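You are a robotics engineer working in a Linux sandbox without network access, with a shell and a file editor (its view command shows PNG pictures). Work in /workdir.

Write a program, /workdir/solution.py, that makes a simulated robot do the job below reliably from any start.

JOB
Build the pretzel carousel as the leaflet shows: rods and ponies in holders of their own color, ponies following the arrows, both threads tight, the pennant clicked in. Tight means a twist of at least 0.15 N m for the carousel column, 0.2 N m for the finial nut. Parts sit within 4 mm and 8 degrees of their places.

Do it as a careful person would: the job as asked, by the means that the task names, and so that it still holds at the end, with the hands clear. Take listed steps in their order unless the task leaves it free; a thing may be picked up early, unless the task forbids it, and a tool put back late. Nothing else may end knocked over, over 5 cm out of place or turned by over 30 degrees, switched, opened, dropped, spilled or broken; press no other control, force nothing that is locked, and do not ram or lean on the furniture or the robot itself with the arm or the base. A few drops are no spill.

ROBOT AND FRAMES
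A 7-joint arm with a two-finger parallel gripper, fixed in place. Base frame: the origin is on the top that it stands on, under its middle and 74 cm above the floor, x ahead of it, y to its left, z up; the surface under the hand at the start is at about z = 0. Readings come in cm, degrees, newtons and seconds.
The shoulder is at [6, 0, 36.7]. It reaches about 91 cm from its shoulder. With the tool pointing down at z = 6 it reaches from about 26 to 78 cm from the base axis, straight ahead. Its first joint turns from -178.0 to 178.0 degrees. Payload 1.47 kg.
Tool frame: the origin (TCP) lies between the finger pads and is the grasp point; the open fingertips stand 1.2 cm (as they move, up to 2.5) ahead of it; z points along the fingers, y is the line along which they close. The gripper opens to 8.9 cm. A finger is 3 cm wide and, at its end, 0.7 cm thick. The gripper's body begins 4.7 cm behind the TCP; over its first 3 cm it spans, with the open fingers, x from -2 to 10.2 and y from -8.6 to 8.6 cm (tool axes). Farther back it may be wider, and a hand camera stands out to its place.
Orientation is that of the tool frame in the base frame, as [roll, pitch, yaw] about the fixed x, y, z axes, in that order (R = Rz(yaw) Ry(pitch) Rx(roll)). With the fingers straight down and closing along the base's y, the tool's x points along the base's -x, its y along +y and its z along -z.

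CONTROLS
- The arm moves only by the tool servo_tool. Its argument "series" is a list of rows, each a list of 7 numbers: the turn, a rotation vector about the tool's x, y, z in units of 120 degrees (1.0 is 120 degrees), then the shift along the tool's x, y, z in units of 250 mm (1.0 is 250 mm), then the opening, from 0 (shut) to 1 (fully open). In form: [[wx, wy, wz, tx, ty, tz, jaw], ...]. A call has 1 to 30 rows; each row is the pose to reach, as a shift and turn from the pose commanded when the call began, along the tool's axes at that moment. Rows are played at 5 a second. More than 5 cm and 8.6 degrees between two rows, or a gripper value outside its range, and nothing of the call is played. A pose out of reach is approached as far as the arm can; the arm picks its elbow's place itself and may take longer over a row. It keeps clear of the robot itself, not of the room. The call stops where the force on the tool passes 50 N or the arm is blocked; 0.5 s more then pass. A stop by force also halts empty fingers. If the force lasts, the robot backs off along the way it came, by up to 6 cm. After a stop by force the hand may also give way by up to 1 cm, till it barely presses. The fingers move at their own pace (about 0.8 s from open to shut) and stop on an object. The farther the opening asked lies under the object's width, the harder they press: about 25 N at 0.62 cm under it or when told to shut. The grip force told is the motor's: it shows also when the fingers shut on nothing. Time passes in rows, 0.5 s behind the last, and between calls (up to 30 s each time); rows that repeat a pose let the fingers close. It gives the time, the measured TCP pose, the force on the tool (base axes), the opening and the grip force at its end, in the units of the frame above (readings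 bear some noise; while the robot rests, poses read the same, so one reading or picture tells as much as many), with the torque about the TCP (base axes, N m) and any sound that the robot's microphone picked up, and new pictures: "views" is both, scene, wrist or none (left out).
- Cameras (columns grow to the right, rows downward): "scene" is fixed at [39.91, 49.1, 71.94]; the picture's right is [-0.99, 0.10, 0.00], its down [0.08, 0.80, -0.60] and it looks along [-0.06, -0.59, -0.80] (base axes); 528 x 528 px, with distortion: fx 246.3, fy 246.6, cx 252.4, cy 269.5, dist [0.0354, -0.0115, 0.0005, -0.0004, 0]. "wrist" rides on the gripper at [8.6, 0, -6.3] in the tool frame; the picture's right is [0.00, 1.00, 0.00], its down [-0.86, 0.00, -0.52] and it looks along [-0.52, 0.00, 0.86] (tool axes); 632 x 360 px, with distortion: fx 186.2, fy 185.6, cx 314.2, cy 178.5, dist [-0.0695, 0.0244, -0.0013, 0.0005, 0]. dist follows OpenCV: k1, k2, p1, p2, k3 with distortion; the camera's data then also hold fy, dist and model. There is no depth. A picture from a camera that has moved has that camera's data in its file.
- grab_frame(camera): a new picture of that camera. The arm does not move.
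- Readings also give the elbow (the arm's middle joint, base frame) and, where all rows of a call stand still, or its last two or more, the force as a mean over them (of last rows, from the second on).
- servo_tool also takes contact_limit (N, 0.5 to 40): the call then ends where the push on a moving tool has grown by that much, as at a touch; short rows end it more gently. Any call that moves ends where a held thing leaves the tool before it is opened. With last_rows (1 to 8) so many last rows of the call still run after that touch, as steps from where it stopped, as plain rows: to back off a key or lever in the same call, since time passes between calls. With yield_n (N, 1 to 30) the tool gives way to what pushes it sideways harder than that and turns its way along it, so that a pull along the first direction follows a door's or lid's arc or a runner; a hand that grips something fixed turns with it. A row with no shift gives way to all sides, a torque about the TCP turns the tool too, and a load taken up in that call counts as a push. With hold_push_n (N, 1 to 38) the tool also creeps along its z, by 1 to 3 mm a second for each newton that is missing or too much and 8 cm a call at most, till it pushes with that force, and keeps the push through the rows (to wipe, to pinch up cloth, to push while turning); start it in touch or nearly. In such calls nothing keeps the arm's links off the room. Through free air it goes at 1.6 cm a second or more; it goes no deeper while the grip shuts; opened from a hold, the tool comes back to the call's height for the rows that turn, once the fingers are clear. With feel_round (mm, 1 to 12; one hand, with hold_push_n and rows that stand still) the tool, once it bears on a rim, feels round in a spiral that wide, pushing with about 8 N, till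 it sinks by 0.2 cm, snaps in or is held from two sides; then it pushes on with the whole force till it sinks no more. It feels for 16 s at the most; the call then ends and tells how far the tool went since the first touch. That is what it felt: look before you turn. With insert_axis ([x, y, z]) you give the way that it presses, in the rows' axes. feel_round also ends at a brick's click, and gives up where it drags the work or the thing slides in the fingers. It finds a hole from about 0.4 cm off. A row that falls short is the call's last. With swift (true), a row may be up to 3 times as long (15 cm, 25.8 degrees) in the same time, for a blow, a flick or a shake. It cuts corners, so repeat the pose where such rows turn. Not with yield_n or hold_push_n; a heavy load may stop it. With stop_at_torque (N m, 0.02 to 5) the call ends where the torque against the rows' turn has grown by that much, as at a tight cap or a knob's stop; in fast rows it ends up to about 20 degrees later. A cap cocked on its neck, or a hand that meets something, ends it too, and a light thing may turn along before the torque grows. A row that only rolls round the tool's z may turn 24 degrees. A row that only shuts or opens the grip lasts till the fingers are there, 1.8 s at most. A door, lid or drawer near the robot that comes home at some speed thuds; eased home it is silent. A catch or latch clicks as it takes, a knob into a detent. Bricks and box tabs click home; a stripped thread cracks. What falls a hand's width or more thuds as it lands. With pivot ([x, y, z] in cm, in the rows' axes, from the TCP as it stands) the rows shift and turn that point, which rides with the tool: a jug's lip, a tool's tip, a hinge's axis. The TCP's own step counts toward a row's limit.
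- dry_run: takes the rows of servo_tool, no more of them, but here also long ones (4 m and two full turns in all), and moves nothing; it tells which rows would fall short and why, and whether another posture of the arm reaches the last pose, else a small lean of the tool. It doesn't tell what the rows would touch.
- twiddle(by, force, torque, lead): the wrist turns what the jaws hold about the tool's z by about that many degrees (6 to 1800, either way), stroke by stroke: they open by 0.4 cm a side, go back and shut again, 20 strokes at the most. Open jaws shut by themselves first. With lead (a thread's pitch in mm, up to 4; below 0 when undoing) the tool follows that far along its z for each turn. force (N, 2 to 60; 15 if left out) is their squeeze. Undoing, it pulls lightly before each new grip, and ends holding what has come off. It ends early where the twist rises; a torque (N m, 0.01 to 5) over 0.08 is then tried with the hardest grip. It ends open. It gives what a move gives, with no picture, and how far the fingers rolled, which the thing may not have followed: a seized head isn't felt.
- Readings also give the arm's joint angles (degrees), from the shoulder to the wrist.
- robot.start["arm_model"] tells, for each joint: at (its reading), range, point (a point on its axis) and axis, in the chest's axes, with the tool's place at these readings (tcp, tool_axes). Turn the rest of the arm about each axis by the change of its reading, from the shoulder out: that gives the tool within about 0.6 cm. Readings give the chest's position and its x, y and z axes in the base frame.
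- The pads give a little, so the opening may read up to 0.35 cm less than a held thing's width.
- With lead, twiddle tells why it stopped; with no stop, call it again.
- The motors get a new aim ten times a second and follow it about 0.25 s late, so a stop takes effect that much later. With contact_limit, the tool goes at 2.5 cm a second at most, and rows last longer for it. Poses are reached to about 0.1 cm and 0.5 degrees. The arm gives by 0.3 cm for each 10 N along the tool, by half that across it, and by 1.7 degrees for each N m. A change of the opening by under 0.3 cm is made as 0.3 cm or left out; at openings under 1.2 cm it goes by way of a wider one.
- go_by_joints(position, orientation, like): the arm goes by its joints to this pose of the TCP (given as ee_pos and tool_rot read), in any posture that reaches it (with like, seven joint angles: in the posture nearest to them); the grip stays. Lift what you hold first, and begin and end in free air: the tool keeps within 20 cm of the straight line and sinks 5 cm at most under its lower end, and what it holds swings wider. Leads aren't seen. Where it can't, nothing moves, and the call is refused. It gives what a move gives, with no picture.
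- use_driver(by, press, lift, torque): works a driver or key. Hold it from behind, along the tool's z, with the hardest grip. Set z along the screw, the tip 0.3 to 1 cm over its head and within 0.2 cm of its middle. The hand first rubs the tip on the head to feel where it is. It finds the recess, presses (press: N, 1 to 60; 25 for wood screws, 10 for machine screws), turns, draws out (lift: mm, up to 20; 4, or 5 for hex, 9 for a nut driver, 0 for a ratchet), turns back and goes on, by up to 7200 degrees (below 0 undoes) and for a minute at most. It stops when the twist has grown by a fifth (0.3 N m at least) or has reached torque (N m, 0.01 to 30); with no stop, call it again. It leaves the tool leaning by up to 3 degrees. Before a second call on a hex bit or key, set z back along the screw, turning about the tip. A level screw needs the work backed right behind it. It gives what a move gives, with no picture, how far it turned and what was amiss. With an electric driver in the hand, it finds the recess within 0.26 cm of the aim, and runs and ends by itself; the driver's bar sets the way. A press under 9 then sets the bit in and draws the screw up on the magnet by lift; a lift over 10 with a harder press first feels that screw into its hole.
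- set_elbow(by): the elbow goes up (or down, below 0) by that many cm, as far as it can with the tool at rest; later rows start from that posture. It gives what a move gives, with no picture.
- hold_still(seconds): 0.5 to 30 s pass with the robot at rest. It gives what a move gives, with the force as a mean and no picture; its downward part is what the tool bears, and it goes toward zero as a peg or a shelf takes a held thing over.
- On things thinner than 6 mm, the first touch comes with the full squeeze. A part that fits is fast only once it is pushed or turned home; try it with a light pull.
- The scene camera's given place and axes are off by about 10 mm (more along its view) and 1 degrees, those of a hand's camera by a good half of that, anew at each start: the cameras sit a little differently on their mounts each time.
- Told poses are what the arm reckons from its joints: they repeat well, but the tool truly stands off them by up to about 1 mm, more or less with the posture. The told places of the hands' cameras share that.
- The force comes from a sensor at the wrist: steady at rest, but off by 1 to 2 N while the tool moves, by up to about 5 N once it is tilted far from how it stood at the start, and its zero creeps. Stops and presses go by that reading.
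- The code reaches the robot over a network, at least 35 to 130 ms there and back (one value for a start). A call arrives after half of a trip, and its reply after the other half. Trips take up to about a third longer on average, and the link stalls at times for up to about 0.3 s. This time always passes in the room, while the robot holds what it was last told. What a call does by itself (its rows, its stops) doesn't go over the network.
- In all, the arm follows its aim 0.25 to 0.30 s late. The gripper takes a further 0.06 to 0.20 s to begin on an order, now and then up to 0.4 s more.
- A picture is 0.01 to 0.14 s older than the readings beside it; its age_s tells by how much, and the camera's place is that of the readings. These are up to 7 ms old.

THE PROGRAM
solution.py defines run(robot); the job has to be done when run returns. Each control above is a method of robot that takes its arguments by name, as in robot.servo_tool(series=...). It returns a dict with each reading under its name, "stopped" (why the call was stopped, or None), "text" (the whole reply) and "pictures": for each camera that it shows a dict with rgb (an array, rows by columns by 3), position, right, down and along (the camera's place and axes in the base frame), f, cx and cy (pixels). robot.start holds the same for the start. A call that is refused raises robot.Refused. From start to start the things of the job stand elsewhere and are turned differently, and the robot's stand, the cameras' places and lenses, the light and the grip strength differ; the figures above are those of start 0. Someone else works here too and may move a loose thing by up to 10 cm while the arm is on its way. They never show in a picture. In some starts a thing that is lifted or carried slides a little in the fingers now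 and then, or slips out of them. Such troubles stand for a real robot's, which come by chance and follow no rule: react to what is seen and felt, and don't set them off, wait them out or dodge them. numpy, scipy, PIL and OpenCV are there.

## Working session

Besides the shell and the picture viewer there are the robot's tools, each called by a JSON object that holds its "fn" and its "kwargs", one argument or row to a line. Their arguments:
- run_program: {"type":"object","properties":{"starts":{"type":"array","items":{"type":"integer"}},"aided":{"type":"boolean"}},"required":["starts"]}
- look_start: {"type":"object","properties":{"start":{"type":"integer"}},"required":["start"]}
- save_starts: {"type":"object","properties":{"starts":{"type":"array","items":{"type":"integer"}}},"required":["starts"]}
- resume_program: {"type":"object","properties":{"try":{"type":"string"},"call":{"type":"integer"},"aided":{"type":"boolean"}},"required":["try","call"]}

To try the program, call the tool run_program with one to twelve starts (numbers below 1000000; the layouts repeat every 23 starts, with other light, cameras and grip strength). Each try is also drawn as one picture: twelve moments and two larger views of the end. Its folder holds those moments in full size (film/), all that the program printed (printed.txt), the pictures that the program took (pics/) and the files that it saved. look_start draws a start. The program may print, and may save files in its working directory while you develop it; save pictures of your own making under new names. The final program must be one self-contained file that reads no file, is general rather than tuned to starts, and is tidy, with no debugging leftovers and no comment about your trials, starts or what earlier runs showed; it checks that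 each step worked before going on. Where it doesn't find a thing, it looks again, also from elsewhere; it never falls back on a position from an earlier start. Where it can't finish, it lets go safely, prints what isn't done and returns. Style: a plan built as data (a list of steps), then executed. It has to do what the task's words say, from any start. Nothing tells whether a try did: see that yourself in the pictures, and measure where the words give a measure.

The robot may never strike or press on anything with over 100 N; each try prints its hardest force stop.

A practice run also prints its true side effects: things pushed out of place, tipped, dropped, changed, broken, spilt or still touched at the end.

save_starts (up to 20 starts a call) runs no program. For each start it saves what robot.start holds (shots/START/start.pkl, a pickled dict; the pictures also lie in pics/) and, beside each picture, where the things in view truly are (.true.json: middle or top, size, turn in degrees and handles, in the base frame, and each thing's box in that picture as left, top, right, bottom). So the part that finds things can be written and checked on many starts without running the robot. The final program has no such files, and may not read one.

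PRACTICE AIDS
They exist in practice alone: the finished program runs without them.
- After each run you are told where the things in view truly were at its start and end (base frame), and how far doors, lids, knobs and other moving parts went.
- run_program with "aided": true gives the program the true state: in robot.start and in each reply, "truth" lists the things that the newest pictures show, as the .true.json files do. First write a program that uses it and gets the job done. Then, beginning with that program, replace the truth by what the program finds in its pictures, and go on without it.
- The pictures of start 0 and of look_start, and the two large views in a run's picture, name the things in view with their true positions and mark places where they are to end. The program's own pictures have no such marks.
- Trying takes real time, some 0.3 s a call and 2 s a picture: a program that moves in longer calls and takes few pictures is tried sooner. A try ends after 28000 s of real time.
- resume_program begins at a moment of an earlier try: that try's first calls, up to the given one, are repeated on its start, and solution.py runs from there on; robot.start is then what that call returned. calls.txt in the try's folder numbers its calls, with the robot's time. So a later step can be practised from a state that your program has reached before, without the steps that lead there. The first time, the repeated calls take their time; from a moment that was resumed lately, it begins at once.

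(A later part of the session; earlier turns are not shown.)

```bash
cd /workdir; cat src/l_eyes.py src/m_plan.py
```

```text
# ---------------------------------------------------------------- looking and finding

ON_THE_TABLE = (1, 1, 0, 0, 0, 5)
NEARLY_KNOWN = (0.4, 0.4, 0, 0, 0, 2)
IN_A_HOLDER = (0.25, 0.25, 0, 0.2, 0.2, 1.5)
SPINNING = (0.1, 0.1, 0, 0, 0, 4)
IN_THE_FINGERS = (0.3, 0.05, 0.3, 0.3, 3, 0.3)
WIDE_SEARCH = (9, 7, 4, 2.5, 1.5)
PONY_HEAD = [(1.3, 0, 4.9), (1.6, 0, 5.3), (2.0, 0, 5.0), (1.0, 0, 4.8)]
ARROW_BARBS = [(0.2, -0.32, 0), (0.2, 0.32, 0), (0.35, -0.25, 0), (0.35, 0.25, 0)]


class Eyes:
    """Takes pictures with the hand's camera and keeps the scene in step with them."""

    def __init__(self, mover):
        self.mover, self.arm, self.motion, self.scene = mover, mover.arm, mover.motion, mover.scene
        self.mount = np.eye(4)

    def look(self):
        return View(self.arm.picture(), self.mount, hand_blocks(self.arm.width).moved(self.arm.T), bulk(self.arm.guests))

    def views_of(self, target, distance, side=None, lean=-31):
        """A picture of a point from a free place near the wished one, in a list that is empty where there is none."""
        load = bulk(self.arm.guests).moved(inv(self.arm.T))
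        aims = [CAMERA_PLACE + distance * (CAMERA_LOOK + (0, aside, 0)) / math.hypot(1, aside) for aside in (0, 0.9, -0.9)]
        aims = aims[1:] if load.hides(CAMERA_PLACE, np.array(aims[:1]), 0.2)[0] else aims[:1]
        choices = list(itertools.product(range(0, 360, 20), (-60, -45, -31, -15, 0, 15), aims))
        goals = [hand_pose(target, s, t) @ frame(-aim) for s, t, aim in choices]
        options = [(0.5 * strain + abs(t - lean) / 15 + norm(q - self.arm.joints) / 80
                    + (0 if side is None else abs(wrap(s - side)) / 15), goal, q)
                   for (s, t, _), goal, postures in zip(choices, goals, self.motion.postures(goals))
                   for strain, q in postures]
        hiders = STAND + bulk(thing for thing in self.scene.others() if thing.shape is LEAFLET)
        free = ((goal, q) for _, goal, q in sorted(options, key=lambda option: option[0])
                if not hiders.hides(apply(goal, CAMERA_PLACE), target[None])[0] and self.mover.fits(q))
        return [self.look()] if any(self.mover.go(*place) for place in itertools.islice(free, 4)) else []

    def survey(self, columns, rows, distance):
        """Pictures that together cover the table."""
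        shoulder = self.motion.kin.shoulder * (1, 1, 0)
        spots = [apply(self.scene.table.T, (x, y, 0)) - shoulder for x in columns for y in rows]
        spots = [shoulder + d * np.clip(norm(d), 28, 68) / norm(d) for d in spots]
        views = []
        while spots:
            spots.sort(key=lambda spot: -norm(spot - self.arm.T[:3, 3]))
            views += self.views_of(spots.pop(), distance)
        return views

    def chart(self, views):
        return Chart(self.scene.table, views, STAND + bulk(t for t in self.scene.others() if t.shape is LEAFLET))

    def find(self, thing, chart, rests, near=None):
        """Puts a thing where the chart's views show it best; tells how convincing that is, from 0 to 1."""
        taken = cylinder(11, 0, 8) + bulk(self.scene.others(thing.family()))
        results = []
        for rest in rests:
            for score, pose in chart.search(thing.put(thing.T), rest, taken, near):
                fit = Fit(thing.put(pose), self.scene, ON_THE_TABLE)
                adjust([fit], chart.views, WIDE_SEARCH)
                results.append((score * fit.match, min(score, 1.15 * fit.match), thing.T, rest))
        _, conviction, pose, rest = max(results, key=lambda result: result[0])
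        thing.put(pose, rest=rest)
        return conviction

    def sees(self, thing, views, spread, about=None):
        """Fits a thing to the views; tells whether it is there, or gives None where too little of it would show."""
        before, fit = thing.local, Fit(thing, self.scene, spread, about)
        adjust([fit], views, (6, 4, 2.5, 1.5))
        there = bool(fit.match > 0.42)
        if thing.colour:
            there &= bool(agreement(thing.colour, apply(thing.T, thing.shape.spots[0][1]), views, fit.hiders) > 0.2)
        if fit.count < 12 or not there:
            thing.local = before
        return None if fit.count < 12 else there

    def track(self, thing, views):
        """Keeps a thing's pose in step with the views."""
        if self.sees(thing, views, IN_A_HOLDER if thing.host else NEARLY_KNOWN) is False:
            raise Missing(thing)

    def seeming(self, thing, views):
        """Where the held thing seems to be in the fingers, or None. Its change tells of a slide."""
        with in_thought([thing]):
            return thing.local if self.sees(thing, views, IN_THE_FINGERS, self.arm.T) else None

    def hole_offset(self, seat, views):
        """How far the hole in a seat's guide stands to the side of the seat."""
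        if not seat.guide:
            return np.zeros(3)
        self.sees(seat.guide, views, SPINNING)
        return min(apply(seat.guide.T, GUIDE_HOLES) - seat_pose(seat)[:3, 3], key=norm) * (1, 1, 0)

    def locate(self, thing, seats=()):
        """Looks for a thing that is not where it was: in the given seats, near its last place, then anywhere."""
        last, rest, views = thing.T, thing.rest, []
        for turn in (0, 90, None):
            side = heading(last[:3, 3] - self.motion.kin.shoulder) + (turn or 0)
            views += (self.survey((-33, 0, 33), (-15, 15), 46) if turn is None else
                      sum((self.views_of(last[:3, 3] * (1, 1, 0), 36, side + s) for s in (-45, 45)), []))
            for seat, turn_there in seats:
                if self.sees(thing.settle(seat, turn_there), views, IN_A_HOLDER):
                    return
            rests = [rest] if thing.guests else thing.shape.rests
            if views and self.find(thing.put(last), self.chart(views), rests, None if turn is None else last[:3, 3]) > 0.5:
                return
        thing.put(last, rest=rest)
        raise Trouble(f"the {thing} can't be found")

    def take_stock(self, kit):
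        """Finds every thing of the kit, looking again from other places while one is missing."""
        self.arm.slide(shifted(self.arm.T, max(0, TALLEST + 8 - self.arm.T[2, 3]) * UP))
        views = []
        for columns, rows, distance in (((-33, 0, 33), (-15, 15), 46), ((-45, -15, 15, 45), (-25, 0, 25), 50)):
            views += self.survey(columns, rows, distance)
            self.scene.table, self.scene.things, missing = Table(views), [], []
            chart = self.chart(views)
            self.find(kit.base, chart, ["upright"])
            self.mount = adjust([Fit(kit.base, self.scene, ON_THE_TABLE)], views, WIDE_SEARCH, self.mount)
            chart = self.chart(views)
            for thing in kit.loose:
                if self.find(thing, chart, [thing.rest]) < 0.5:
                    missing.append(thing)
                    continue
                self.scene.things += thing.family()
                chart = self.chart(views) if thing is kit.leaflet else chart
            if not missing:
                break
        if set(missing) - {kit.peg_block}:
            raise Trouble("not found: " + ", ".join(map(str, missing)))
        self.scene.explored = True
        return views

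    def study(self, kit, views):
        """Looks closely at the holders, so as to settle the camera's mount, all colours and all directions."""
        shoulder, close = self.motion.kin.shoulder, []
        for turn in (0, 40):
            wishes = [(kit.base, (0, 0, BASE_TOP), 26, heading(kit.base.T[:3, 3] - shoulder) + s, -10) for s in (-120, -40, 40, 120)]
            wishes += [(kit.tray, (0, 0, 4), 27, yaw_of(kit.tray.T) + s, 10) for s in (-90, 90)]
            wishes += [(kit.rack, (0, 11.8, 4), 20, yaw_of(kit.rack.T) + 90, 0)]
            for thing, point, distance, side, lean in wishes:
                close += self.views_of(apply(thing.T, point), distance, side + turn, lean)
            self.mount = adjust([Fit(thing, self.scene, ON_THE_TABLE) for thing in (kit.base, kit.guide, kit.canopy)],
                                views + close, (4, 2.5, 1.5, 1.5), self.mount)
            adjust([Fit(thing, self.scene, ON_THE_TABLE) for thing in self.scene.things if not thing.host], views + close)
            if self.read_colours(kit, views + close) & self.read_directions(kit, close):
                return
        raise Trouble("the colours or directions of the parts can't be made out")

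    def read_colours(self, kit, views):
        """Names the colours of parts and holders; tells whether there is a holder for each part."""
        def colour_of(thing, P, colours):
            hiders = STAND + bulk(self.scene.others([thing]))
            return max(colours, key=lambda colour: agreement(colour, apply(thing.T, P), views, hiders))

        for part, colours in [(rod, ROD_COLOURS) for rod in kit.rods] + [(pony, PONY_COLOURS) for pony in kit.ponies]:
            part.colour = colour_of(part, part.shape.spots[0][1], colours)
        rims = [(apply(T, CUP_RIM), ROD_COLOURS) for T in CUPS] + [(apply(T, SLOT_RIM), PONY_COLOURS) for T in SLOTS]
        kit.base.marks = [(colour_of(kit.base, P, colours), P) for P, colours in rims]
        return sorted(part.colour for part in kit.rods + kit.ponies) == sorted(colour for colour, _ in kit.base.marks)

    def read_directions(self, kit, views):
        """Makes out which way the arrows, the ponies and the pennant point; tells whether all of it was plain."""
        half_turn = flat(0, 0, 180)
        lightness = [tones_at(np.concatenate([apply(kit.base.T @ T @ turn, ARROW_BARBS) for T in ARROWS]), views, STAND)[:, 2]
                     for turn in (np.eye(4), half_turn)]
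        margins = [np.mean(lightness[0]) - np.mean(lightness[1])]
        kit.ride = 0 if margins[0] > 0 else 180
        for pony in kit.ponies:
            hiders = STAND + bulk(self.scene.others([pony]))
            ahead, behind = (agreement(pony.colour, apply(T, PONY_HEAD), views, hiders) for T in (pony.T, pony.T @ half_turn))
            pony.local = pony.local if ahead > behind else pony.local @ half_turn
            margins.append(ahead - behind)
        pennant = kit.pennant
        hiders = STAND + bulk(self.scene.others([pennant, kit.rack]))
        flags = {yaw: agreement("green", apply(seat_pose(pennant.seat, yaw) @ PENNANT_SAG, pennant.shape.spots[0][1]), views, hiders)
                 for yaw in range(0, 360, 10)}
        yaw = max(flags, key=flags.get)
        pennant.local = pennant.seat.pose @ flat(0, 0, yaw) @ PENNANT_SAG
        return min(np.abs(margins)) > 0.08


# ---------------------------------------------------------------- choosing grips

# 'path' runs from the tool's pose at the thing by way of the gate, where the load is free, into the open.
Stance = collections.namedtuple("Stance", "path posture turn")
Move = collections.namedtuple("Move", "cost grip seat stances")

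# Costs: of a move that needs no second thought, of a new grip, of shifting the base, of a step that can't be done.
EASY, REGRIP, SHIFT, NO_WAY = 8.0, 4.0, 3.0, 100.0


class Stances:
    """The ways to hold a thing at one place, by grip and turn. They are worked out only as far as they matter."""

    def __init__(self, planner, thing, grips, seat=None, near=None):
        self.motion, self.thing = planner.motion, thing
        self.blocks = planner.scene.obstacles(thing.family())
        self.lift = (seat or thing.seat or Seat(None, None)).lift
        self.spins = bool(seat and seat.spins)
        places = [(turn, seat_pose(seat, turn)) for turn in seat.turns] if seat else [(0, thing.T)]
        known, self.ways = {}, []
        self.index = np.zeros((len(grips), len(places)), int)
        for (i, grip), (j, (turn, T)) in itertools.product(enumerate(grips), enumerate(places)):
            key = (grip.opening, *np.round((T @ grip.pose)[:3].ravel() + 1e-4, 2))
            if key not in known:
                known[key] = len(self.ways)
                self.ways.append((grip, T))
            self.index[i, j] = known[key]
        self.turns = [turn for turn, _ in places]
        tools = [T @ grip.pose for grip, T in self.ways]
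        self.postures = [sorted(((strain + planner.mistrust(tool) + (0 if near is None else norm(q - near) / 150), q)
                                 for strain, q in options), key=lambda option: option[0])
                         for tool, options in zip(tools, self.motion.postures(tools))]
        self.cost = np.array([options[0][0] if options else np.inf for options in self.postures])
        self.cramp, self.paths = {}, {}

    def work_out(self, k):
        """Takes way k one stage further; tells whether it was already worked out in full."""
        if k in self.paths:
            return True
        if k not in self.cramp:
            self.cramp[k] = self.crampedness(*self.ways[k])
        else:
            path = self.way_out(*self.ways[k], self.postures[k][0][1])
            if path:
                self.paths[k] = path
            else:
                del self.postures[k][0]
        self.cost[k] = self.postures[k][0][0] + self.cramp[k] if self.postures[k] else np.inf
        return False

    def crampedness(self, grip, T):
        tool, own = T @ grip.pose, self.thing.shape.blocks.moved(T)
        fingers = moved_balls(tool, np.r_[finger_balls(grip.opening), finger_balls(grip.width)])
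        palm = np.r_[palm_balls(grip.opening), palm_balls(grip.width)]
        finger_gap, palm_gap = self.blocks.gap(fingers), self.blocks.gap(moved_balls(tool, palm))
        if self.spins:
            palm_gap = min(self.blocks.gap(moved_balls(tool @ flat(0, 0, turn), palm)) for turn in range(0, 360, 20)) - 0.6
        palm_gap = min(palm_gap, own.gap(moved_balls(tool, palm)) + 0.2)
        if finger_gap < 0.1 or palm_gap < 0.4:
            return np.inf
        return 2 * max(0, 1 - finger_gap / 0.6) + 2 * max(0, 1 - palm_gap / 1.5)

    def way_out(self, grip, T, q):
        """The path and its last posture, if it is free both for the open hand and for the loaded one."""
        tool = T @ grip.pose
        load = moved_balls(inv(grip.pose), self.thing.shape.balls)
        empty, shut, loaded = hand_balls(grip.opening), hand_balls(grip.width), hand_balls(grip.width, load)
        around = self.blocks + self.thing.shape.blocks.moved(T)
        rise = [shifted(tool, h * UP) for h in np.linspace(0, self.lift, math.ceil(self.lift / 1.2) + 1)]
        outward = (tool[:3, 3] - self.motion.kin.shoulder) * (1, 1, 0)
        handier = outward / norm(outward) * np.sign(45 - norm(outward))

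        def free(posture, riders, margin):
            return (self.motion.spare(posture, padded(empty, margin), around) > 0
                    and self.motion.spare(posture, padded(riders, margin), self.blocks) > 0)

        for direction in (UP, -tool[:3, 2], 0.8 * UP + 0.6 * handier, 0.6 * UP + 0.8 * handier):
            poses = rise + [shifted(rise[-1], s * direction) for s in np.arange(1.2, 20, 1.2)]
            passed = []
            for k, (pose, posture) in enumerate(zip(poses, self.motion.along(q, poses))):
                if not free(posture, loaded if k >= len(rise) else shut, 0.05):
                    break
                passed.append((pose, posture))
                if lowest(pose, loaded) > CRUISE and k >= len(rise) and free(posture, loaded, TRAVEL_MARGIN):
                    break
            if len(passed) < len(rise):
                return None
            for pose, posture in passed[:len(rise) - 1:-1]:
                if free(posture, loaded, TRAVEL_MARGIN):
                    return [tool, rise[-1], pose], posture
        return None

    def best(self):
        """For each grip, its cheapest way so far."""
        return self.index[np.arange(len(self.index)), self.cost[self.index].argmin(axis=1)]

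    def stance(self, i, k):
        return Stance(*self.paths[k], self.turns[list(self.index[i]).index(k)])


def cheapest(grips, seat, *places):
    """The cheapest grip that serves at all the places, or None."""
    while grips:
        ways = [place.best() for place in places]
        total = np.array([grip.cost for grip in grips]) + sum(place.cost[k] for place, k in zip(places, ways))
        i = int(np.argmin(total))
        if not np.isfinite(total[i]):
            break
        if all(place.work_out(k[i]) for place, k in zip(places, ways)):
            return Move(total[i], grips[i], seat, [place.stance(i, k[i]) for place, k in zip(places, ways)])
    return None


@contextlib.contextmanager
def in_thought(things):
    """Lets things be moved in the scene, and puts them back afterwards."""
    before = [(thing.local, thing.host, thing.rest, thing.seat) for thing in things]
    try:
        yield
    finally:
        for thing, state in zip(things, before):
            thing.put(*state)


def grips_for(thing, rest, seat):
    """The grips on a thing that lies that way; where it is to be spun, only those along its axis."""
    return [grip for grip in thing.shape.rests[rest].grips if grip.pose[2, 2] < -0.999 or not seat.spins]


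class Planner:
    """Chooses how to take a thing to its seat, if need be by way of another place."""

    def __init__(self, motion, scene):
        self.motion, self.scene, self.failed = motion, scene, []

    def mistrust(self, tool):
        """Extra cost for a tool pose like one that has led to trouble."""
        return 1.5 * sum(norm((tool - other)[:3, 3]) < 2 and turn_between(tool, other) < 12 for other in self.failed)

    def hold(self, thing, grips, seat=None, near=None):
        """How to hold a thing at a seat, or where it is."""
        return cheapest(grips, seat, Stances(self, thing, grips, seat, near))

    def transfer(self, thing, seat, near=None):
        grips = grips_for(thing, thing.rest, seat)
        return cheapest(grips, seat, Stances(self, thing, grips, near=near), Stances(self, thing, grips, seat))

    def stopovers(self, thing, rest):
        """Seats where a thing can be put down for a new grip; each way round counts as one where that matters."""
        if rest != "upright" or not thing.berths:
            return list(itertools.islice(self.scene.spots(thing, self.motion.kin.shoulder, rest), 4))
        free = [seat for seat in thing.berths if not any(norm(other.T[:3, 3] - seat_pose(seat)[:3, 3]) < 1
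                                                         for other in self.scene.others([thing, seat.host]))]
        free.sort(key=lambda seat: abs(norm((seat_pose(seat)[:3, 3] - self.motion.kin.shoulder)[:2]) - 45))
        return free if len(thing.shape.turns) > 1 else [seat._replace(turns=(t,)) for seat in free for t in seat.turns]

    def next_move(self, thing, seat, near=None, stops=2):
        """The first move toward the seat, with a cost for the whole way; None if there is no way."""
        best = self.transfer(thing, seat, near)
        if stops and not best and not (self.hold(thing, grips_for(thing, "upright", seat), seat)
                                       and self.hold(thing, thing.shape.rests[thing.rest].grips)):
            return None
        for rest in ["upright", thing.rest][:min(stops, 1 + (thing.rest != "upright"))]:
            for stopover in self.stopovers(thing, rest):
                if best and best.cost < (EASY if best.seat is seat else EASY + REGRIP):
                    return best
                first = self.transfer(thing, stopover, near)
                if not first:
                    continue
                with in_thought([thing]):
                    second = self.next_move(thing.settle(stopover, first.stances[1].turn), seat, stops=rest != "upright")
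                if second and (not best or max(first.cost, second.cost) + REGRIP < best.cost):
                    best = first._replace(cost=max(first.cost, second.cost) + REGRIP)
        return best

    def put_down(self, thing, grip, seat, near):
        """How to bring a thing that is already in the hand to the seat, or else to any other place."""
        seats = [seat] * (grip.pose[2, 2] < -0.998 or not seat.spins)
        seats += [stopover for rest in dict.fromkeys(["upright", thing.rest]) for stopover in self.stopovers(thing, rest)]
        return next(filter(None, (self.hold(thing, [grip], place, near) for place in seats)), None)

    def toil(self, plan, seats_only=False, enough=np.inf):
        """How much harder than easy the plan would be, as the scene stands."""
        total = 0.0
        with in_thought([step.thing for step in plan]):
            for _, _, thing, seat in plan:
                if total < enough and not seats_only:
                    move = self.next_move(thing, seat)
                    total += max(0, move.cost - EASY - REGRIP * (move.seat is not seat)) if move else NO_WAY
                elif total < enough and (seat.spins or thing.shape is PONY):
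                    move = self.hold(thing, grips_for(thing, "upright", seat), seat)
                    total += max(0, move.cost - EASY / 2) if move else NO_WAY
                thing.settle(seat, seat.turns[0])
        return total

    def better_site(self, base, plan):
        """A seat for the base at which the plan is much easier than where it stands, or None."""
        least = self.toil(plan, seats_only=True) - SHIFT
        sites = [Seat(None, base.T)] + list(itertools.islice(self.scene.spots(base, self.motion.kin.shoulder), 14))
        ranked = []
        for site, turn in itertools.product(sites, (0, 20, -20)):
            if least > 0 and sum(cost < 1 for cost, _ in ranked) < 3:
                with in_thought([base]):
                    base.settle(site, turn)
                    ranked.append((self.toil(plan, True, least), site._replace(turns=(turn,))))
        ranked = [site for cost, site in sorted(ranked, key=lambda rank: int(rank[0])) if cost < least]
        best, least = None, self.toil(plan) - SHIFT if ranked else 0
        for site in ranked[:4]:
            if least > 0 and self.transfer(base, site):
                with in_thought([base]):
                    base.settle(site, site.turns[0])
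                    cost = self.toil(plan, enough=least)
                if cost < least:
                    best, least = site, cost - SHIFT
        return best
```

```bash
cd /workdir; cat src/n_hands.py src/p_kit.py src/q_job.py; cat dev.py devrun.py lg.py
```

```text
# ---------------------------------------------------------------- taking and putting

TOUCH = 3.0
BUMP = 7.0


class Hands:
    """Takes things and puts them in their seats, by sight and by touch."""

    def __init__(self, eyes, planner):
        self.eyes, self.planner, self.mover, self.arm = eyes, planner, eyes.mover, eyes.arm
        self.grip, self.seemed, self.last_aim, self.way_back = None, None, np.eye(4), []

    def come_down(self, stance, aim):
        """Follows a stance's path down to its gate, toward the tool pose that aim() makes out; gives that pose."""
        tool, gate, clear = stance.path
        self.last_aim = tool
        if not self.mover.go(clear, stance.posture):
            raise Trouble("there is no free way")
        lift, out = (gate - tool)[:3, 3], (clear - gate)[:3, 3]
        self.way_back = [clear[:3, 3]]
        for offset in (lift + out * np.clip((3.5 - lift[2]) / norm(out), 0, 1), lift):
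            goal = aim()
            if norm((goal - tool)[:3, 3]) > 1.2 or turn_between(goal, tool) > 9:
                raise Trouble("things don't stand as planned")
            if not self.arm.slide(shifted(goal, offset), contact_limit=BUMP):
                raise Trouble("something is in the way")
        self.way_back.insert(0, goal[:3, 3] + lift)
        return goal

    def withdraw(self):
        """Goes back the way the hand came."""
        while self.way_back:
            self.arm.slide(frame(self.way_back.pop(0), self.arm.asked[:3, :3]), 1.2)

    def enclose(self, thing, grip, stance):
        """Brings the open fingers round a thing."""
        def aim():
            self.eyes.track(thing, [self.eyes.look()])
            return thing.T @ grip.pose

        self.arm.set_jaws(grip.opening)
        goal = self.come_down(stance, aim)
        if not self.arm.slide(goal, 0.4, contact_limit=TOUCH + 1) and norm((self.arm.T - goal)[:3, 3]) > 0.25:
            raise Trouble(f"the fingers don't get round the {thing}")
        self.grip = grip

    def holds(self):
        return -0.45 < self.arm.width - self.grip.width < 0.35

    def shut(self, thing):
        self.arm.set_jaws(0)
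        if not self.holds():
            raise Missing(thing)

    def take(self, thing, grip, stance):
        self.enclose(thing, grip, stance)
        self.shut(thing)
        off = untwist(inv(self.arm.T) @ thing.T @ grip.pose) * (1, 0, 1, 0, 1, 0)
        thing.put(twist(off) @ inv(grip.pose) @ flat(0, 0, grip.swivel), self.arm, thing.rest, thing.seat)
        self.seemed = self.eyes.seeming(thing, [self.eyes.look()])
        self.withdraw()
        self.check_hold(thing)

    def check_hold(self, thing, views=()):
        """Makes sure that a thing is still held, and notes how it has slid in the fingers since it was taken."""
        if not self.holds():
            raise Missing(thing)
        seems = self.eyes.seeming(thing, views) if views else None
        if seems is not None:
            slide = seems @ inv(thing.local if self.seemed is None else self.seemed)
            if norm(slide[:3, 3]) > 0.15 or turn_between(slide, np.eye(4)) > 1.5:
                thing.local = slide @ thing.local
                self.seemed = self.eyes.seeming(thing, views)

    def lower(self, thing, seat, stance):
        """Lets the held thing down till it bears in the seat; gives its turn there."""
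        turn = min(seat.turns, key=lambda turn: turn_between(seat_pose(seat, turn) @ inv(thing.local), stance.path[0]))

        def aim():
            views = [self.eyes.look()]
            self.check_hold(thing, views)
            if seat.host and seat.host.shape is BASE:
                self.eyes.track(seat.host, views)
            return shifted(seat_pose(seat, turn) @ inv(thing.local), self.eyes.hole_offset(seat, views))

        if seat.host and thing.shape in (GUIDE, CANOPY):
            self.eyes.track(seat.host, self.eyes.views_of(seat.host.T[:3, 3], 38, lean=0))
        self.come_down(stance, aim)
        goal = seat_pose(seat, turn) @ inv(thing.local)
        self.arm.slide(shifted(goal, -0.6 * seat.depth * UP), 0.25, contact_limit=TOUCH)
        for _ in range(3):
            if (self.arm.T - goal)[2, 3] > seat.depth / 2 and seat.host:
                self.arm.play([np.zeros(6)] * 3, hold_push_n=5, feel_round=4, insert_axis=(-self.arm.T[2, :3]).tolist())
        self.check_hold(thing)
        if abs((self.arm.T - goal)[2, 3]) > seat.depth / 2:
            raise Trouble(f"the {thing} doesn't go in")
        return turn

    def let_go(self, thing, seat, turn):
        thing.settle(seat, turn)
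        self.arm.set_jaws(self.grip.opening)
        self.withdraw()

    def bring(self, thing, seat):
        """Takes a thing to its seat, by way of other places where it needs a new grip. Ends with it still held."""
        for _ in range(4):
            if thing.held:
                move = self.planner.put_down(thing, self.grip._replace(pose=inv(thing.local)), seat, self.arm.joints)
            else:
                move = self.planner.next_move(thing, seat, self.arm.joints)
            if not move:
                break
            if not thing.held:
                self.take(thing, move.grip, move.stances[0])
            turn = self.lower(thing, move.seat, move.stances[-1])
            if move.seat is seat:
                return turn
            self.let_go(thing, move.seat, turn)
        raise Trouble(f"no grip serves for the {thing}")

    def press(self, force, most, done=lambda: False):
        """Pushes straight down, bit by bit, till done, or till the force or the longest way is reached."""
        start, zero = self.arm.T, self.arm.reading["contact_force"][2]
        step = np.r_[-0.1 * start[2, :3], np.zeros(3)]
        for _ in range(25):
            if done() or self.arm.reading["contact_force"][2] - zero > force or (start - self.arm.T)[2, 3] > most:
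                break
            self.arm.play([step, step])

    def wrench(self, thing, enough):
        """Turns the enclosed thing clockwise about its axis till the twist is enough; gives the twist that was felt."""
        def twist_now():
            lever = (self.arm.T - thing.T)[:3, 3] / 100
            return self.arm.reading["torque"][2] + np.cross(lever, self.arm.reading["contact_force"])[2]

        zero, felt = twist_now(), [0.0, 0.0]
        self.shut(thing)
        axis, start = frame(thing.T[:3, 3]), shifted(self.arm.T, -0.1 * UP)
        for angle in range(3, 37, 3):
            self.arm.slide(axis @ flat(0, 0, -angle) @ inv(axis) @ start, turn=1.6)
            felt.append(twist_now() - zero)
            if sorted(felt)[-2] > enough:
                break
        self.arm.set_jaws(self.grip.opening)
        self.arm.slide(shifted(start, 0.1 * UP))
        return sorted(felt)[-2]


# ---------------------------------------------------------------- the kit and the plan

# Steps of one stage may be taken in any order; 'skill' is the method of Job that carries a step out.
Step = collections.namedtuple("Step", "stage skill thing seat")


class Kit:
    """The things of the job, each in its holder. 'ride' is 0 where the arrows run counter-clockwise, else 180."""

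    def __init__(self):
        self.base, self.column, self.guide = Thing("base", BASE), Thing("column", COLUMN), Thing("rod guide", GUIDE)
        self.canopy, self.nut = Thing("canopy", CANOPY), Thing("finial nut", NUT)
        self.rack, self.tray = Thing("rod rack", RACK), Thing("pony tray", TRAY)
        self.leaflet, self.peg_block = Thing("leaflet", LEAFLET), Thing("peg block", PEG_BLOCK)
        sockets = [Seat(self.rack, T, ROUND, 2.6, 1.8) for T in SOCKETS]
        stalls = [Seat(self.tray, T, (0, 180), 1.6, 1.1) for T in STALLS]
        self.rods = [Thing("rod", ROD, "candy", sockets).settle(seat) for seat in sockets]
        self.ponies = [Thing("pony", PONY, "paint", stalls).settle(seat) for seat in stalls]
        socket = Seat(self.rack, PENNANT_SOCKET, ROUND, 1.8, 1.0)
        self.pennant = Thing("pennant", PENNANT, None, [socket]).settle(socket)
        self.loose = [self.base, self.leaflet, self.canopy, self.rack, self.tray, self.guide, self.peg_block,
                      self.column, self.nut]
        self.ride = 0


def make_plan(kit, shoulder):
    """The leaflet's steps. Rods and ponies go to holders of their own colour, those at a handy distance first."""
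    def on_column(height, lift, depth, turns=ROUND, spins=False):
        return Seat(kit.base, flat(0, 0, 0, height), turns, lift, depth, spins)

    def matched(parts, holders):
        for part in sorted(parts, key=lambda part: abs(norm((part.T[:3, 3] - shoulder)[:2]) - 45)):
            yield part, holders.pop([colour for colour, _ in holders].index(part.colour))[1]

    colours = [colour for colour, _ in kit.base.marks]
    cups = [(colour, Seat(kit.base, T, ROUND, 9.3, 1.6, guide=kit.guide)) for colour, T in zip(colours[:6], CUPS)]
    slots = [(colour, Seat(kit.base, T, (kit.ride,), 2.0, 1.1)) for colour, T in zip(colours[6:], SLOTS)]
    return ([Step(2, "screw_on", kit.column, on_column(3.1, 1.8, 0.8, spins=True)),
             Step(3, "seat", kit.guide, on_column(10.4, 10.3, 1.2, GUIDE.turns))]
            + [Step(4, "seat", rod, seat) for rod, seat in matched(kit.rods, cups)]
            + [Step(5, "seat", pony, seat) for pony, seat in matched(kit.ponies, slots)]
            + [Step(6, "seat", kit.canopy, on_column(13.0, 7.7, 1.2)),
               Step(7, "screw_on", kit.nut, on_column(19.65, 1.0, 0.8, spins=True)),
               Step(8, "click_in", kit.pennant, on_column(20.6, 1.8, 0.9))])


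# ---------------------------------------------------------------- the job

THREAD_PITCH = 1.35
TRIES = 6

# For each thread: how far it goes down (cm), the twist at which spinning ends, the one asked for and the one aimed at.
Thread = collections.namedtuple("Thread", "travel snug tight firm")
THREADS = {COLUMN: Thread(0.5, 0.12, 0.15, 0.21), NUT: Thread(0.85, 0.25, 0.2, 0.25)}


class Job:
    """Carries out the plan step by step, checks each step and mends what it can."""

    def __init__(self, robot):
        self.arm, self.kit, motion = Arm(robot), Kit(), Motion(robot.start)
        self.scene = Scene(Table([View(picture) for picture in robot.start["pictures"].values()]))
        self.eyes, self.planner = Eyes(Mover(self.arm, motion, self.scene)), Planner(motion, self.scene)
        self.hands = Hands(self.eyes, self.planner)

    def prepare(self):
        """Looks the kit over and gives the plan; the base is first shifted where the hand can't get all round it."""
        self.eyes.study(self.kit, self.eyes.take_stock(self.kit))
        plan = make_plan(self.kit, self.planner.motion.kin.shoulder)
        site = self.planner.better_site(self.kit.base, plan)
        return [Step(1, "seat", self.kit.base, site)] * bool(site) + plan

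    def confirm(self, thing):
        with in_thought([thing] * bool(thing.host)):
            self.eyes.track(thing, [self.eyes.look()])

    def seat(self, thing, seat):
        if thing.held or thing.seat is not seat:
            self.hands.let_go(thing, seat, self.hands.bring(thing, seat))
        self.confirm(thing)

    def enclose(self, thing, grips):
        move = self.planner.hold(thing, grips, near=self.arm.joints)
        if not move:
            raise Trouble(f"the {thing} can't be reached")
        self.hands.enclose(thing, move.grip, move.stances[0])

    def screw_on(self, thing, seat):
        thread, grips = THREADS[thing.shape], thing.shape.rests["upright"].grips
        if thing.held or thing.seat is not seat:
            thing.settle(seat, self.hands.bring(thing, seat))
        else:
            self.enclose(thing, grips_for(thing, "upright", seat))
        start = self.arm.T
        if not any(self.arm.call("twiddle", by=1800, torque=thread.snug, lead=THREAD_PITCH)["stopped"] for _ in range(5)):
            raise Trouble(f"the thread of the {thing} doesn't take")
        thing.local = shifted(seat.pose, -thread.travel * UP)
        self.arm.set_jaws(self.hands.grip.opening)
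        widest = max(grip.width for grip in grips)
        if self.hands.grip.width < widest:
            self.hands.withdraw()
            self.enclose(thing, [grip for grip in grips if grip.width == widest])
        else:
            self.arm.slide(frame(self.arm.T[:3, 3], start[:3, :3]))
        felt = self.hands.wrench(thing, thread.firm)
        self.hands.withdraw()
        self.confirm(thing)
        if felt < thread.tight + 0.01:
            raise Trouble(f"the {thing} took a twist of only {felt:.2f} N m")

    def click_in(self, thing, seat):
        def clicked():
            return self.arm.clicks > before

        before = self.arm.clicks
        if thing.held or thing.seat is not seat:
            turn = self.hands.bring(thing, seat)
            self.hands.press(12, 0.6, clicked)
            self.hands.let_go(thing, seat, turn)
        if not clicked():
            self.enclose(thing, PENNANT_PUSHES)
            self.hands.press(38, 1.5, clicked)
            self.hands.withdraw()
        self.confirm(thing)
        if not clicked():
            raise Trouble(f"the {thing} didn't click")

    def recover(self, step, trouble):
        """Gets the hand free and finds again what has gone astray."""
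        thing, lost = step.thing, getattr(trouble, "thing", None)
        self.planner.failed.append(self.hands.last_aim)
        if thing.held and not self.hands.holds():
            lost = thing.put(thing.T, None, thing.rest, thing.seat)
        if not thing.held and self.hands.way_back and self.hands.grip and not self.arm.asked_width:
            self.arm.set_jaws(self.hands.grip.opening)
        self.hands.withdraw()
        if lost:
            seats = [(seat, turn) for seat in (lost.seat, step.seat) if seat and seat.host and lost is thing for turn in seat.turns[:2]]
            if lost.host and not self.eyes.sees(lost.root(), [self.eyes.look()], NEARLY_KNOWN):
                self.eyes.locate(lost.root())
            self.eyes.locate(lost, seats)

    def carry_out(self, step):
        for _ in range(TRIES):
            try:
                getattr(self, step.skill)(step.thing, step.seat)
                print(f"step {step.stage}: the {step.thing} is in place")
                return
            except Trouble as trouble:
                print(f"step {step.stage}: {trouble}")
                self.recover(step, trouble)
        raise Trouble(f"step {step.stage} failed for the {step.thing}")


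def run(robot):
    job = Job(robot)
    try:
        for step in job.prepare():
            job.carry_out(step)
    except Trouble as trouble:
        print("not done:", trouble)
# development wrapper: logs every call and keeps every picture
import sys; sys.path.insert(0,'/workdir')
import pickle, time, numpy as np
SKIP=('time','ee_pos','tool_rot','contact_force','torque','gripper_width','gripper_force','joint angles','elbow','chest position','chest axes',"joints allow a turn about the tool's z of",'stops so far','mean force','hardest press of base, trunk or arm so far')
def P(*a):
    with open('log.txt','a') as f: print(*a,file=f)
class Spy:
    def __init__(s,r): s.r=r; s.start=r.start; s.Refused=r.Refused; s.last=r.start; s.n=0; s.calls=0; s.truth=None
    def __getattr__(s,name):
        def f(**k):
            s.calls+=1
            try: l=getattr(s.r,name)(**k)
            except s.Refused as e: s.calls-=1; P(s.calls,name,'REFUSED',e,{a:np.round(b,1).tolist() for a,b in k.items() if a in('position','orientation','like')}); raise
            if name=='grab_frame':
                d=dict(l['pictures'][k['camera']]); d.update(ee_pos=s.last['ee_pos'],tool_rot=s.last['tool_rot'],w=s.last['gripper_width'],q=s.last['joint angles'],truth=l.get('truth'))
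                s.truth=l.get('truth'); pickle.dump(d,open('p%03d.pkl'%s.n,'wb')); P(s.calls,'pic p%03d'%s.n); s.n+=1
                return l
            o={a:(np.round(b,2).tolist() if not isinstance(b,str) else b) for a,b in k.items() if a not in('series','views','position','orientation','like')}
            q=np.array(l['joint angles']); ex=''
            if 'like' in k: ex='dq %.0f'%np.abs(q-k['like']).max()
            elif 'series' in k: ex='n%d d%.2f dq3 %.0f'%(len(k['series']),25*np.linalg.norm(k['series'][-1][3:6]),q[2]-s.last['joint angles'][2])
            P(s.calls,name[:5],o or '',ex,'t',l['time'],l['ee_pos'],l['tool_rot'],'F',l['contact_force'],'T',l['torque'],'w',l['gripper_width'],'q',[round(x) for x in q])
            t=[x for x in l['text'].split('\n') if x.split(':')[0] not in SKIP]
            if t: P('   ',[x.replace('the force on the tool changed by as much as was asked','TOUCH').split('; the commanded')[0] for x in t])
            s.last=l
            return l
        return f
# development: runs lib's job with logging of calls and fits
import sys; sys.path.insert(0,'/workdir')
import lib, dev, pickle, numpy as np, builtins, traceback, time, resource
from lib import *
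SH={k:v for k,v in vars(lib).items() if isinstance(v,Shape)}
class Pk(pickle.Pickler):
    def persistent_id(s,o):
        if isinstance(o,Shape): return [k for k,v in SH.items() if v is o][0]
        if isinstance(o,dev.Spy): return 'robot'
def save(o,path): Pk(open(path,'wb')).dump(o)
def load(path,robot=None):
    class Up(pickle.Unpickler):
        def persistent_load(s,k): return robot if k=='robot' else SH[k]
    return Up(open(path,'rb')).load()
def main(robot,resume=None):
    pickle.dump(dict(robot.start),open('start.pkl','wb'))
    r=dev.Spy(robot); P=dev.P; t0=time.time()
    def pr(*a):
        P('##',*a,'[%.0fs]'%(time.time()-t0)); builtins.print(*a)
    lib.print=pr
    adj=lib.adjust
    def adjust(fits,views,*a,**k):
        B=[f.thing.T for f in fits]; out=adj(fits,views,*a,**k)
        if len(fits)==1 and getattr(r,'busy',0):
            f=fits[0]; t=f.thing; D=inv(f.about)@t.T@inv(B[0])@f.about; e=''
            c=[x for x in (r.truth or []) if x['name'].split()[-1]==t.name.split()[-1]]
            if c:
                mid=apply(t.T,(t.shape.balls[:,:3].min(0)+t.shape.balls[:,:3].max(0))/2*(0,0,1)); x=min(c,key=lambda x:norm(mid-x['centre']))
                e='| err %s z0 %.1f/%.1f tilt %s'%(np.round(mid-x['centre'],2)[:2],t.T[2,3],x['foot_top_z'][0],x['tilt'])
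                if t.shape in(BASE,GUIDE,PONY): e+=' dyaw %.1f'%wrap(yaw_of(t.T)-x['yaw'],60)
            P('   fit',t,'HELD' if t.held else '','n%d m%.2f'%(f.count,f.match),np.round(D[:3,3],2),np.round(Rotation.from_matrix(D[:3,:3]).as_rotvec(degrees=True),1),e)
        return out
    lib.adjust=adjust
    prep=Job.prepare
    def prepare(s):
        if resume:
            j,plan,k=load(resume,r); s.__dict__.update(j.__dict__); s.arm.reading=robot.start; r.calls=int(resume.split('job')[-1].split('.')[0]); plan=plan[k:]
        else: plan=prep(s)
        r.busy=1; r.job=s; r.plan=plan; pr('prepared',len(plan)); return plan
    Job.prepare=prepare
    co=Job.carry_out
    def carry_out(s,step):
        save((s,r.plan,[x is step for x in r.plan].index(True)),'job%04d.pkl'%r.calls); return co(s,step)
    Job.carry_out=carry_out
    if resume: Job.__init__=lambda s,robot:None
    call=Arm.call
    def call2(s,control,asked=None,**k):
        out=call(s,control,asked,**k)
        if asked is not None and not out['stopped']: r.errs.append((control,len(k.get('series',[])),untwist(inv(asked)@s.T),(s.T-asked)[:3,3]))
        return out
    Arm.call=call2; r.errs=[]
    look=Eyes.look
    def look2(s):
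        v=look(s)
        rd=s.arm.reading; s.arm.reading={k:x for k,x in rd.items() if k not in('pictures','truth')}
        save(s,'s%03d.pkl'%(r.n-1)); s.arm.reading=rd; return v
    Eyes.look=look2
    try: lib.run(r)
    except Exception: P(traceback.format_exc()); raise
    finally: pickle.dump(r.errs,open('errs.pkl','wb')); P('## end real %.0fs cpu %.0fs mem %d'%(time.time()-t0,time.process_time(),resource.getrusage(0).ru_maxrss/1024))
import sys,re,glob
d=sorted(glob.glob('/workdir/runs/%s_start%s'%tuple(sys.argv[1].split(':'))))[0]
L=open(d+'/log.txt').read().split('\n'); a=int(sys.argv[2]); b=int(sys.argv[3]); on=False
for l in L:
    m=re.match(r'(\d+) ',l)
    if m: on=a<=int(m.group(1))<=b
    if on:
        l=re.sub(r"\{'contact_limit': ([\d.]+)\}",r'c\1',l); l=re.sub(r' t [\d.]+','',l); l=l.replace(', ',',').replace('servo ','')
        if 'v' not in sys.argv[4:]: l=re.sub(r' T \[.*?\]','',l)
        if 'q' not in sys.argv[4:]: l=re.sub(r' q \[.*?\]| dq3 -?0','',l)
        if 'mean force' in l: l=re.sub(r"'mean force: \[.*?\]',?",'',l)
        if l.strip() not in('','[]'): print(re.sub(' +',' ',l)[:230])
```

```bash
cd /workdir; ls runs/029_start0 | grep -v -E '^(p|s)[0-9]{3}.pkl' | head -50; cat runs/029_start0/printed.txt | tail -40; for s in 0 3 12 13; do echo == $s; grep -n '##' runs/029_start$s/log.txt | cut -c1-150; done
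```

```text
calls.txt
errs.pkl
film
film.png
job0029.pkl
job0051.pkl
job0113.pkl
job0138.pkl
job0161.pkl
job0183.pkl
job0205.pkl
job0228.pkl
job0251.pkl
job0273.pkl
job0304.pkl
log.txt
pics
printed.txt
solution.py
start.pkl
prepared 18
step 1: the base is in place
step 2: the column is in place
step 3: the rod guide is in place
step 4: the white rod is in place
step 4: the white rod is in place
step 4: the white rod is in place
step 4: the pink rod is in place
step 4: the pink rod is in place
step 4: the pink rod is in place
step 5: the yellow pony is not where it was
step 5: the yellow pony is in place
step 5: no grip serves for the purple pony
step 5: no grip serves for the purple pony
step 5: no grip serves for the purple pony
step 5: no grip serves for the purple pony
step 5: no grip serves for the purple pony
step 5: no grip serves for the purple pony
not done: step 5 failed for the purple pony
== 0
45:## prepared 18 [101s]
75:## step 1: the base is in place [157s]
159:## step 2: the column is in place [350s]
195:## step 3: the rod guide is in place [396s]
230:## step 4: the white rod is in place [435s]
265:## step 4: the white rod is in place [475s]
299:## step 4: the white rod is in place [513s]
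334:## step 4: the pink rod is in place [552s]
369:## step 4: the pink rod is in place [592s]
403:## step 4: the pink rod is in place [629s]
440:## step 5: the yellow pony is not where it was [697s]
450:## step 5: the yellow pony is in place [703s]
451:## step 5: no grip serves for the purple pony [704s]
452:## step 5: no grip serves for the purple pony [706s]
453:## step 5: no grip serves for the purple pony [707s]
454:## step 5: no grip serves for the purple pony [708s]
455:## step 5: no grip serves for the purple pony [710s]
456:## step 5: no grip serves for the purple pony [711s]
457:## not done: step 5 failed for the purple pony [711s]
458:## end real 711s cpu 73s mem 218
== 3
44:## prepared 17 [53s]
124:## step 2: the column is in place [262s]
165:## step 3: the rod guide is in place [309s]
199:## step 4: the pink rod is in place [350s]
235:## step 4: the pink rod is in place [390s]
270:## step 4: the pink rod is in place [428s]
305:## step 4: the white rod is in place [469s]
344:## step 4: the white rod is in place [516s]
378:## step 4: the white rod is in place [552s]
400:## step 5: go_by_joints was refused: it found no way there; nothing moved [575s]
407:## step 5: go_by_joints was refused: it found no way there; nothing moved [577s]
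413:## step 5: go_by_joints was refused: it found no way there; nothing moved [579s]
418:## step 5: go_by_joints was refused: it found no way there; nothing moved [579s]
423:## step 5: go_by_joints was refused: it found no way there; nothing moved [580s]
428:## step 5: go_by_joints was refused: it found no way there; nothing moved [580s]
429:## not done: step 5 failed for the blue pony [580s]
430:## end real 580s cpu 26s mem 209
== 12
42:## prepared 18 [79s]
51:## step 1: the base is not where it was [99s]
65:## step 1: the base is not where it was [113s]
100:## step 1: the base is in place [153s]
175:## step 2: the column is not where it was [340s]
222:## step 2: the column is in place [394s]
259:## step 3: the rod guide is in place [437s]
293:## step 4: the white rod is in place [476s]
327:## step 4: the white rod is in place [512s]
362:## step 4: the white rod is in place [548s]
399:## step 4: the pink rod is in place [596s]
433:## step 4: the pink rod is in place [636s]
469:## step 4: the pink rod doesn't go in [746s]
492:## step 4: the pink rod is in place [773s]
531:## step 5: the yellow pony is in place [821s]
533:## step 5: there is no free way [823s]
535:## step 5: there is no free way [826s]
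537:## step 5: there is no free way [830s]
539:## step 5: there is no free way [832s]
541:## step 5: there is no free way [835s]
543:## step 5: there is no free way [837s]
544:## not done: step 5 failed for the blue pony [837s]
545:## end real 837s cpu 60s mem 215
== 13
43:## prepared 17 [60s]
127:## step 2: the column is in place [257s]
164:## step 3: the rod guide is in place [305s]
199:## step 4: the pink rod is in place [346s]
233:## step 4: the pink rod is in place [390s]
267:## step 4: the pink rod is in place [427s]
303:## step 4: the white rod is in place [466s]
338:## step 4: the white rod is in place [507s]
372:## step 4: the white rod is in place [547s]
404:## step 5: the blue pony is in place [586s]
437:## step 5: the yellow pony is in place [621s]
469:## step 5: the purple pony is in place [655s]
502:## step 5: the blue pony is in place [690s]
537:## step 5: the yellow pony is in place [742s]
558:## step 5: something is in the way [765s]
573:## step 5: no grip serves for the purple pony [772s]
574:## step 5: no grip serves for the purple pony [772s]
575:## step 5: no grip serves for the purple pony [773s]
576:## step 5: no grip serves for the purple pony [773s]
577:## step 5: no grip serves for the purple pony [773s]
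578:## not done: step 5 failed for the purple pony [773s]
579:## end real 773s cpu 34s mem 210
```

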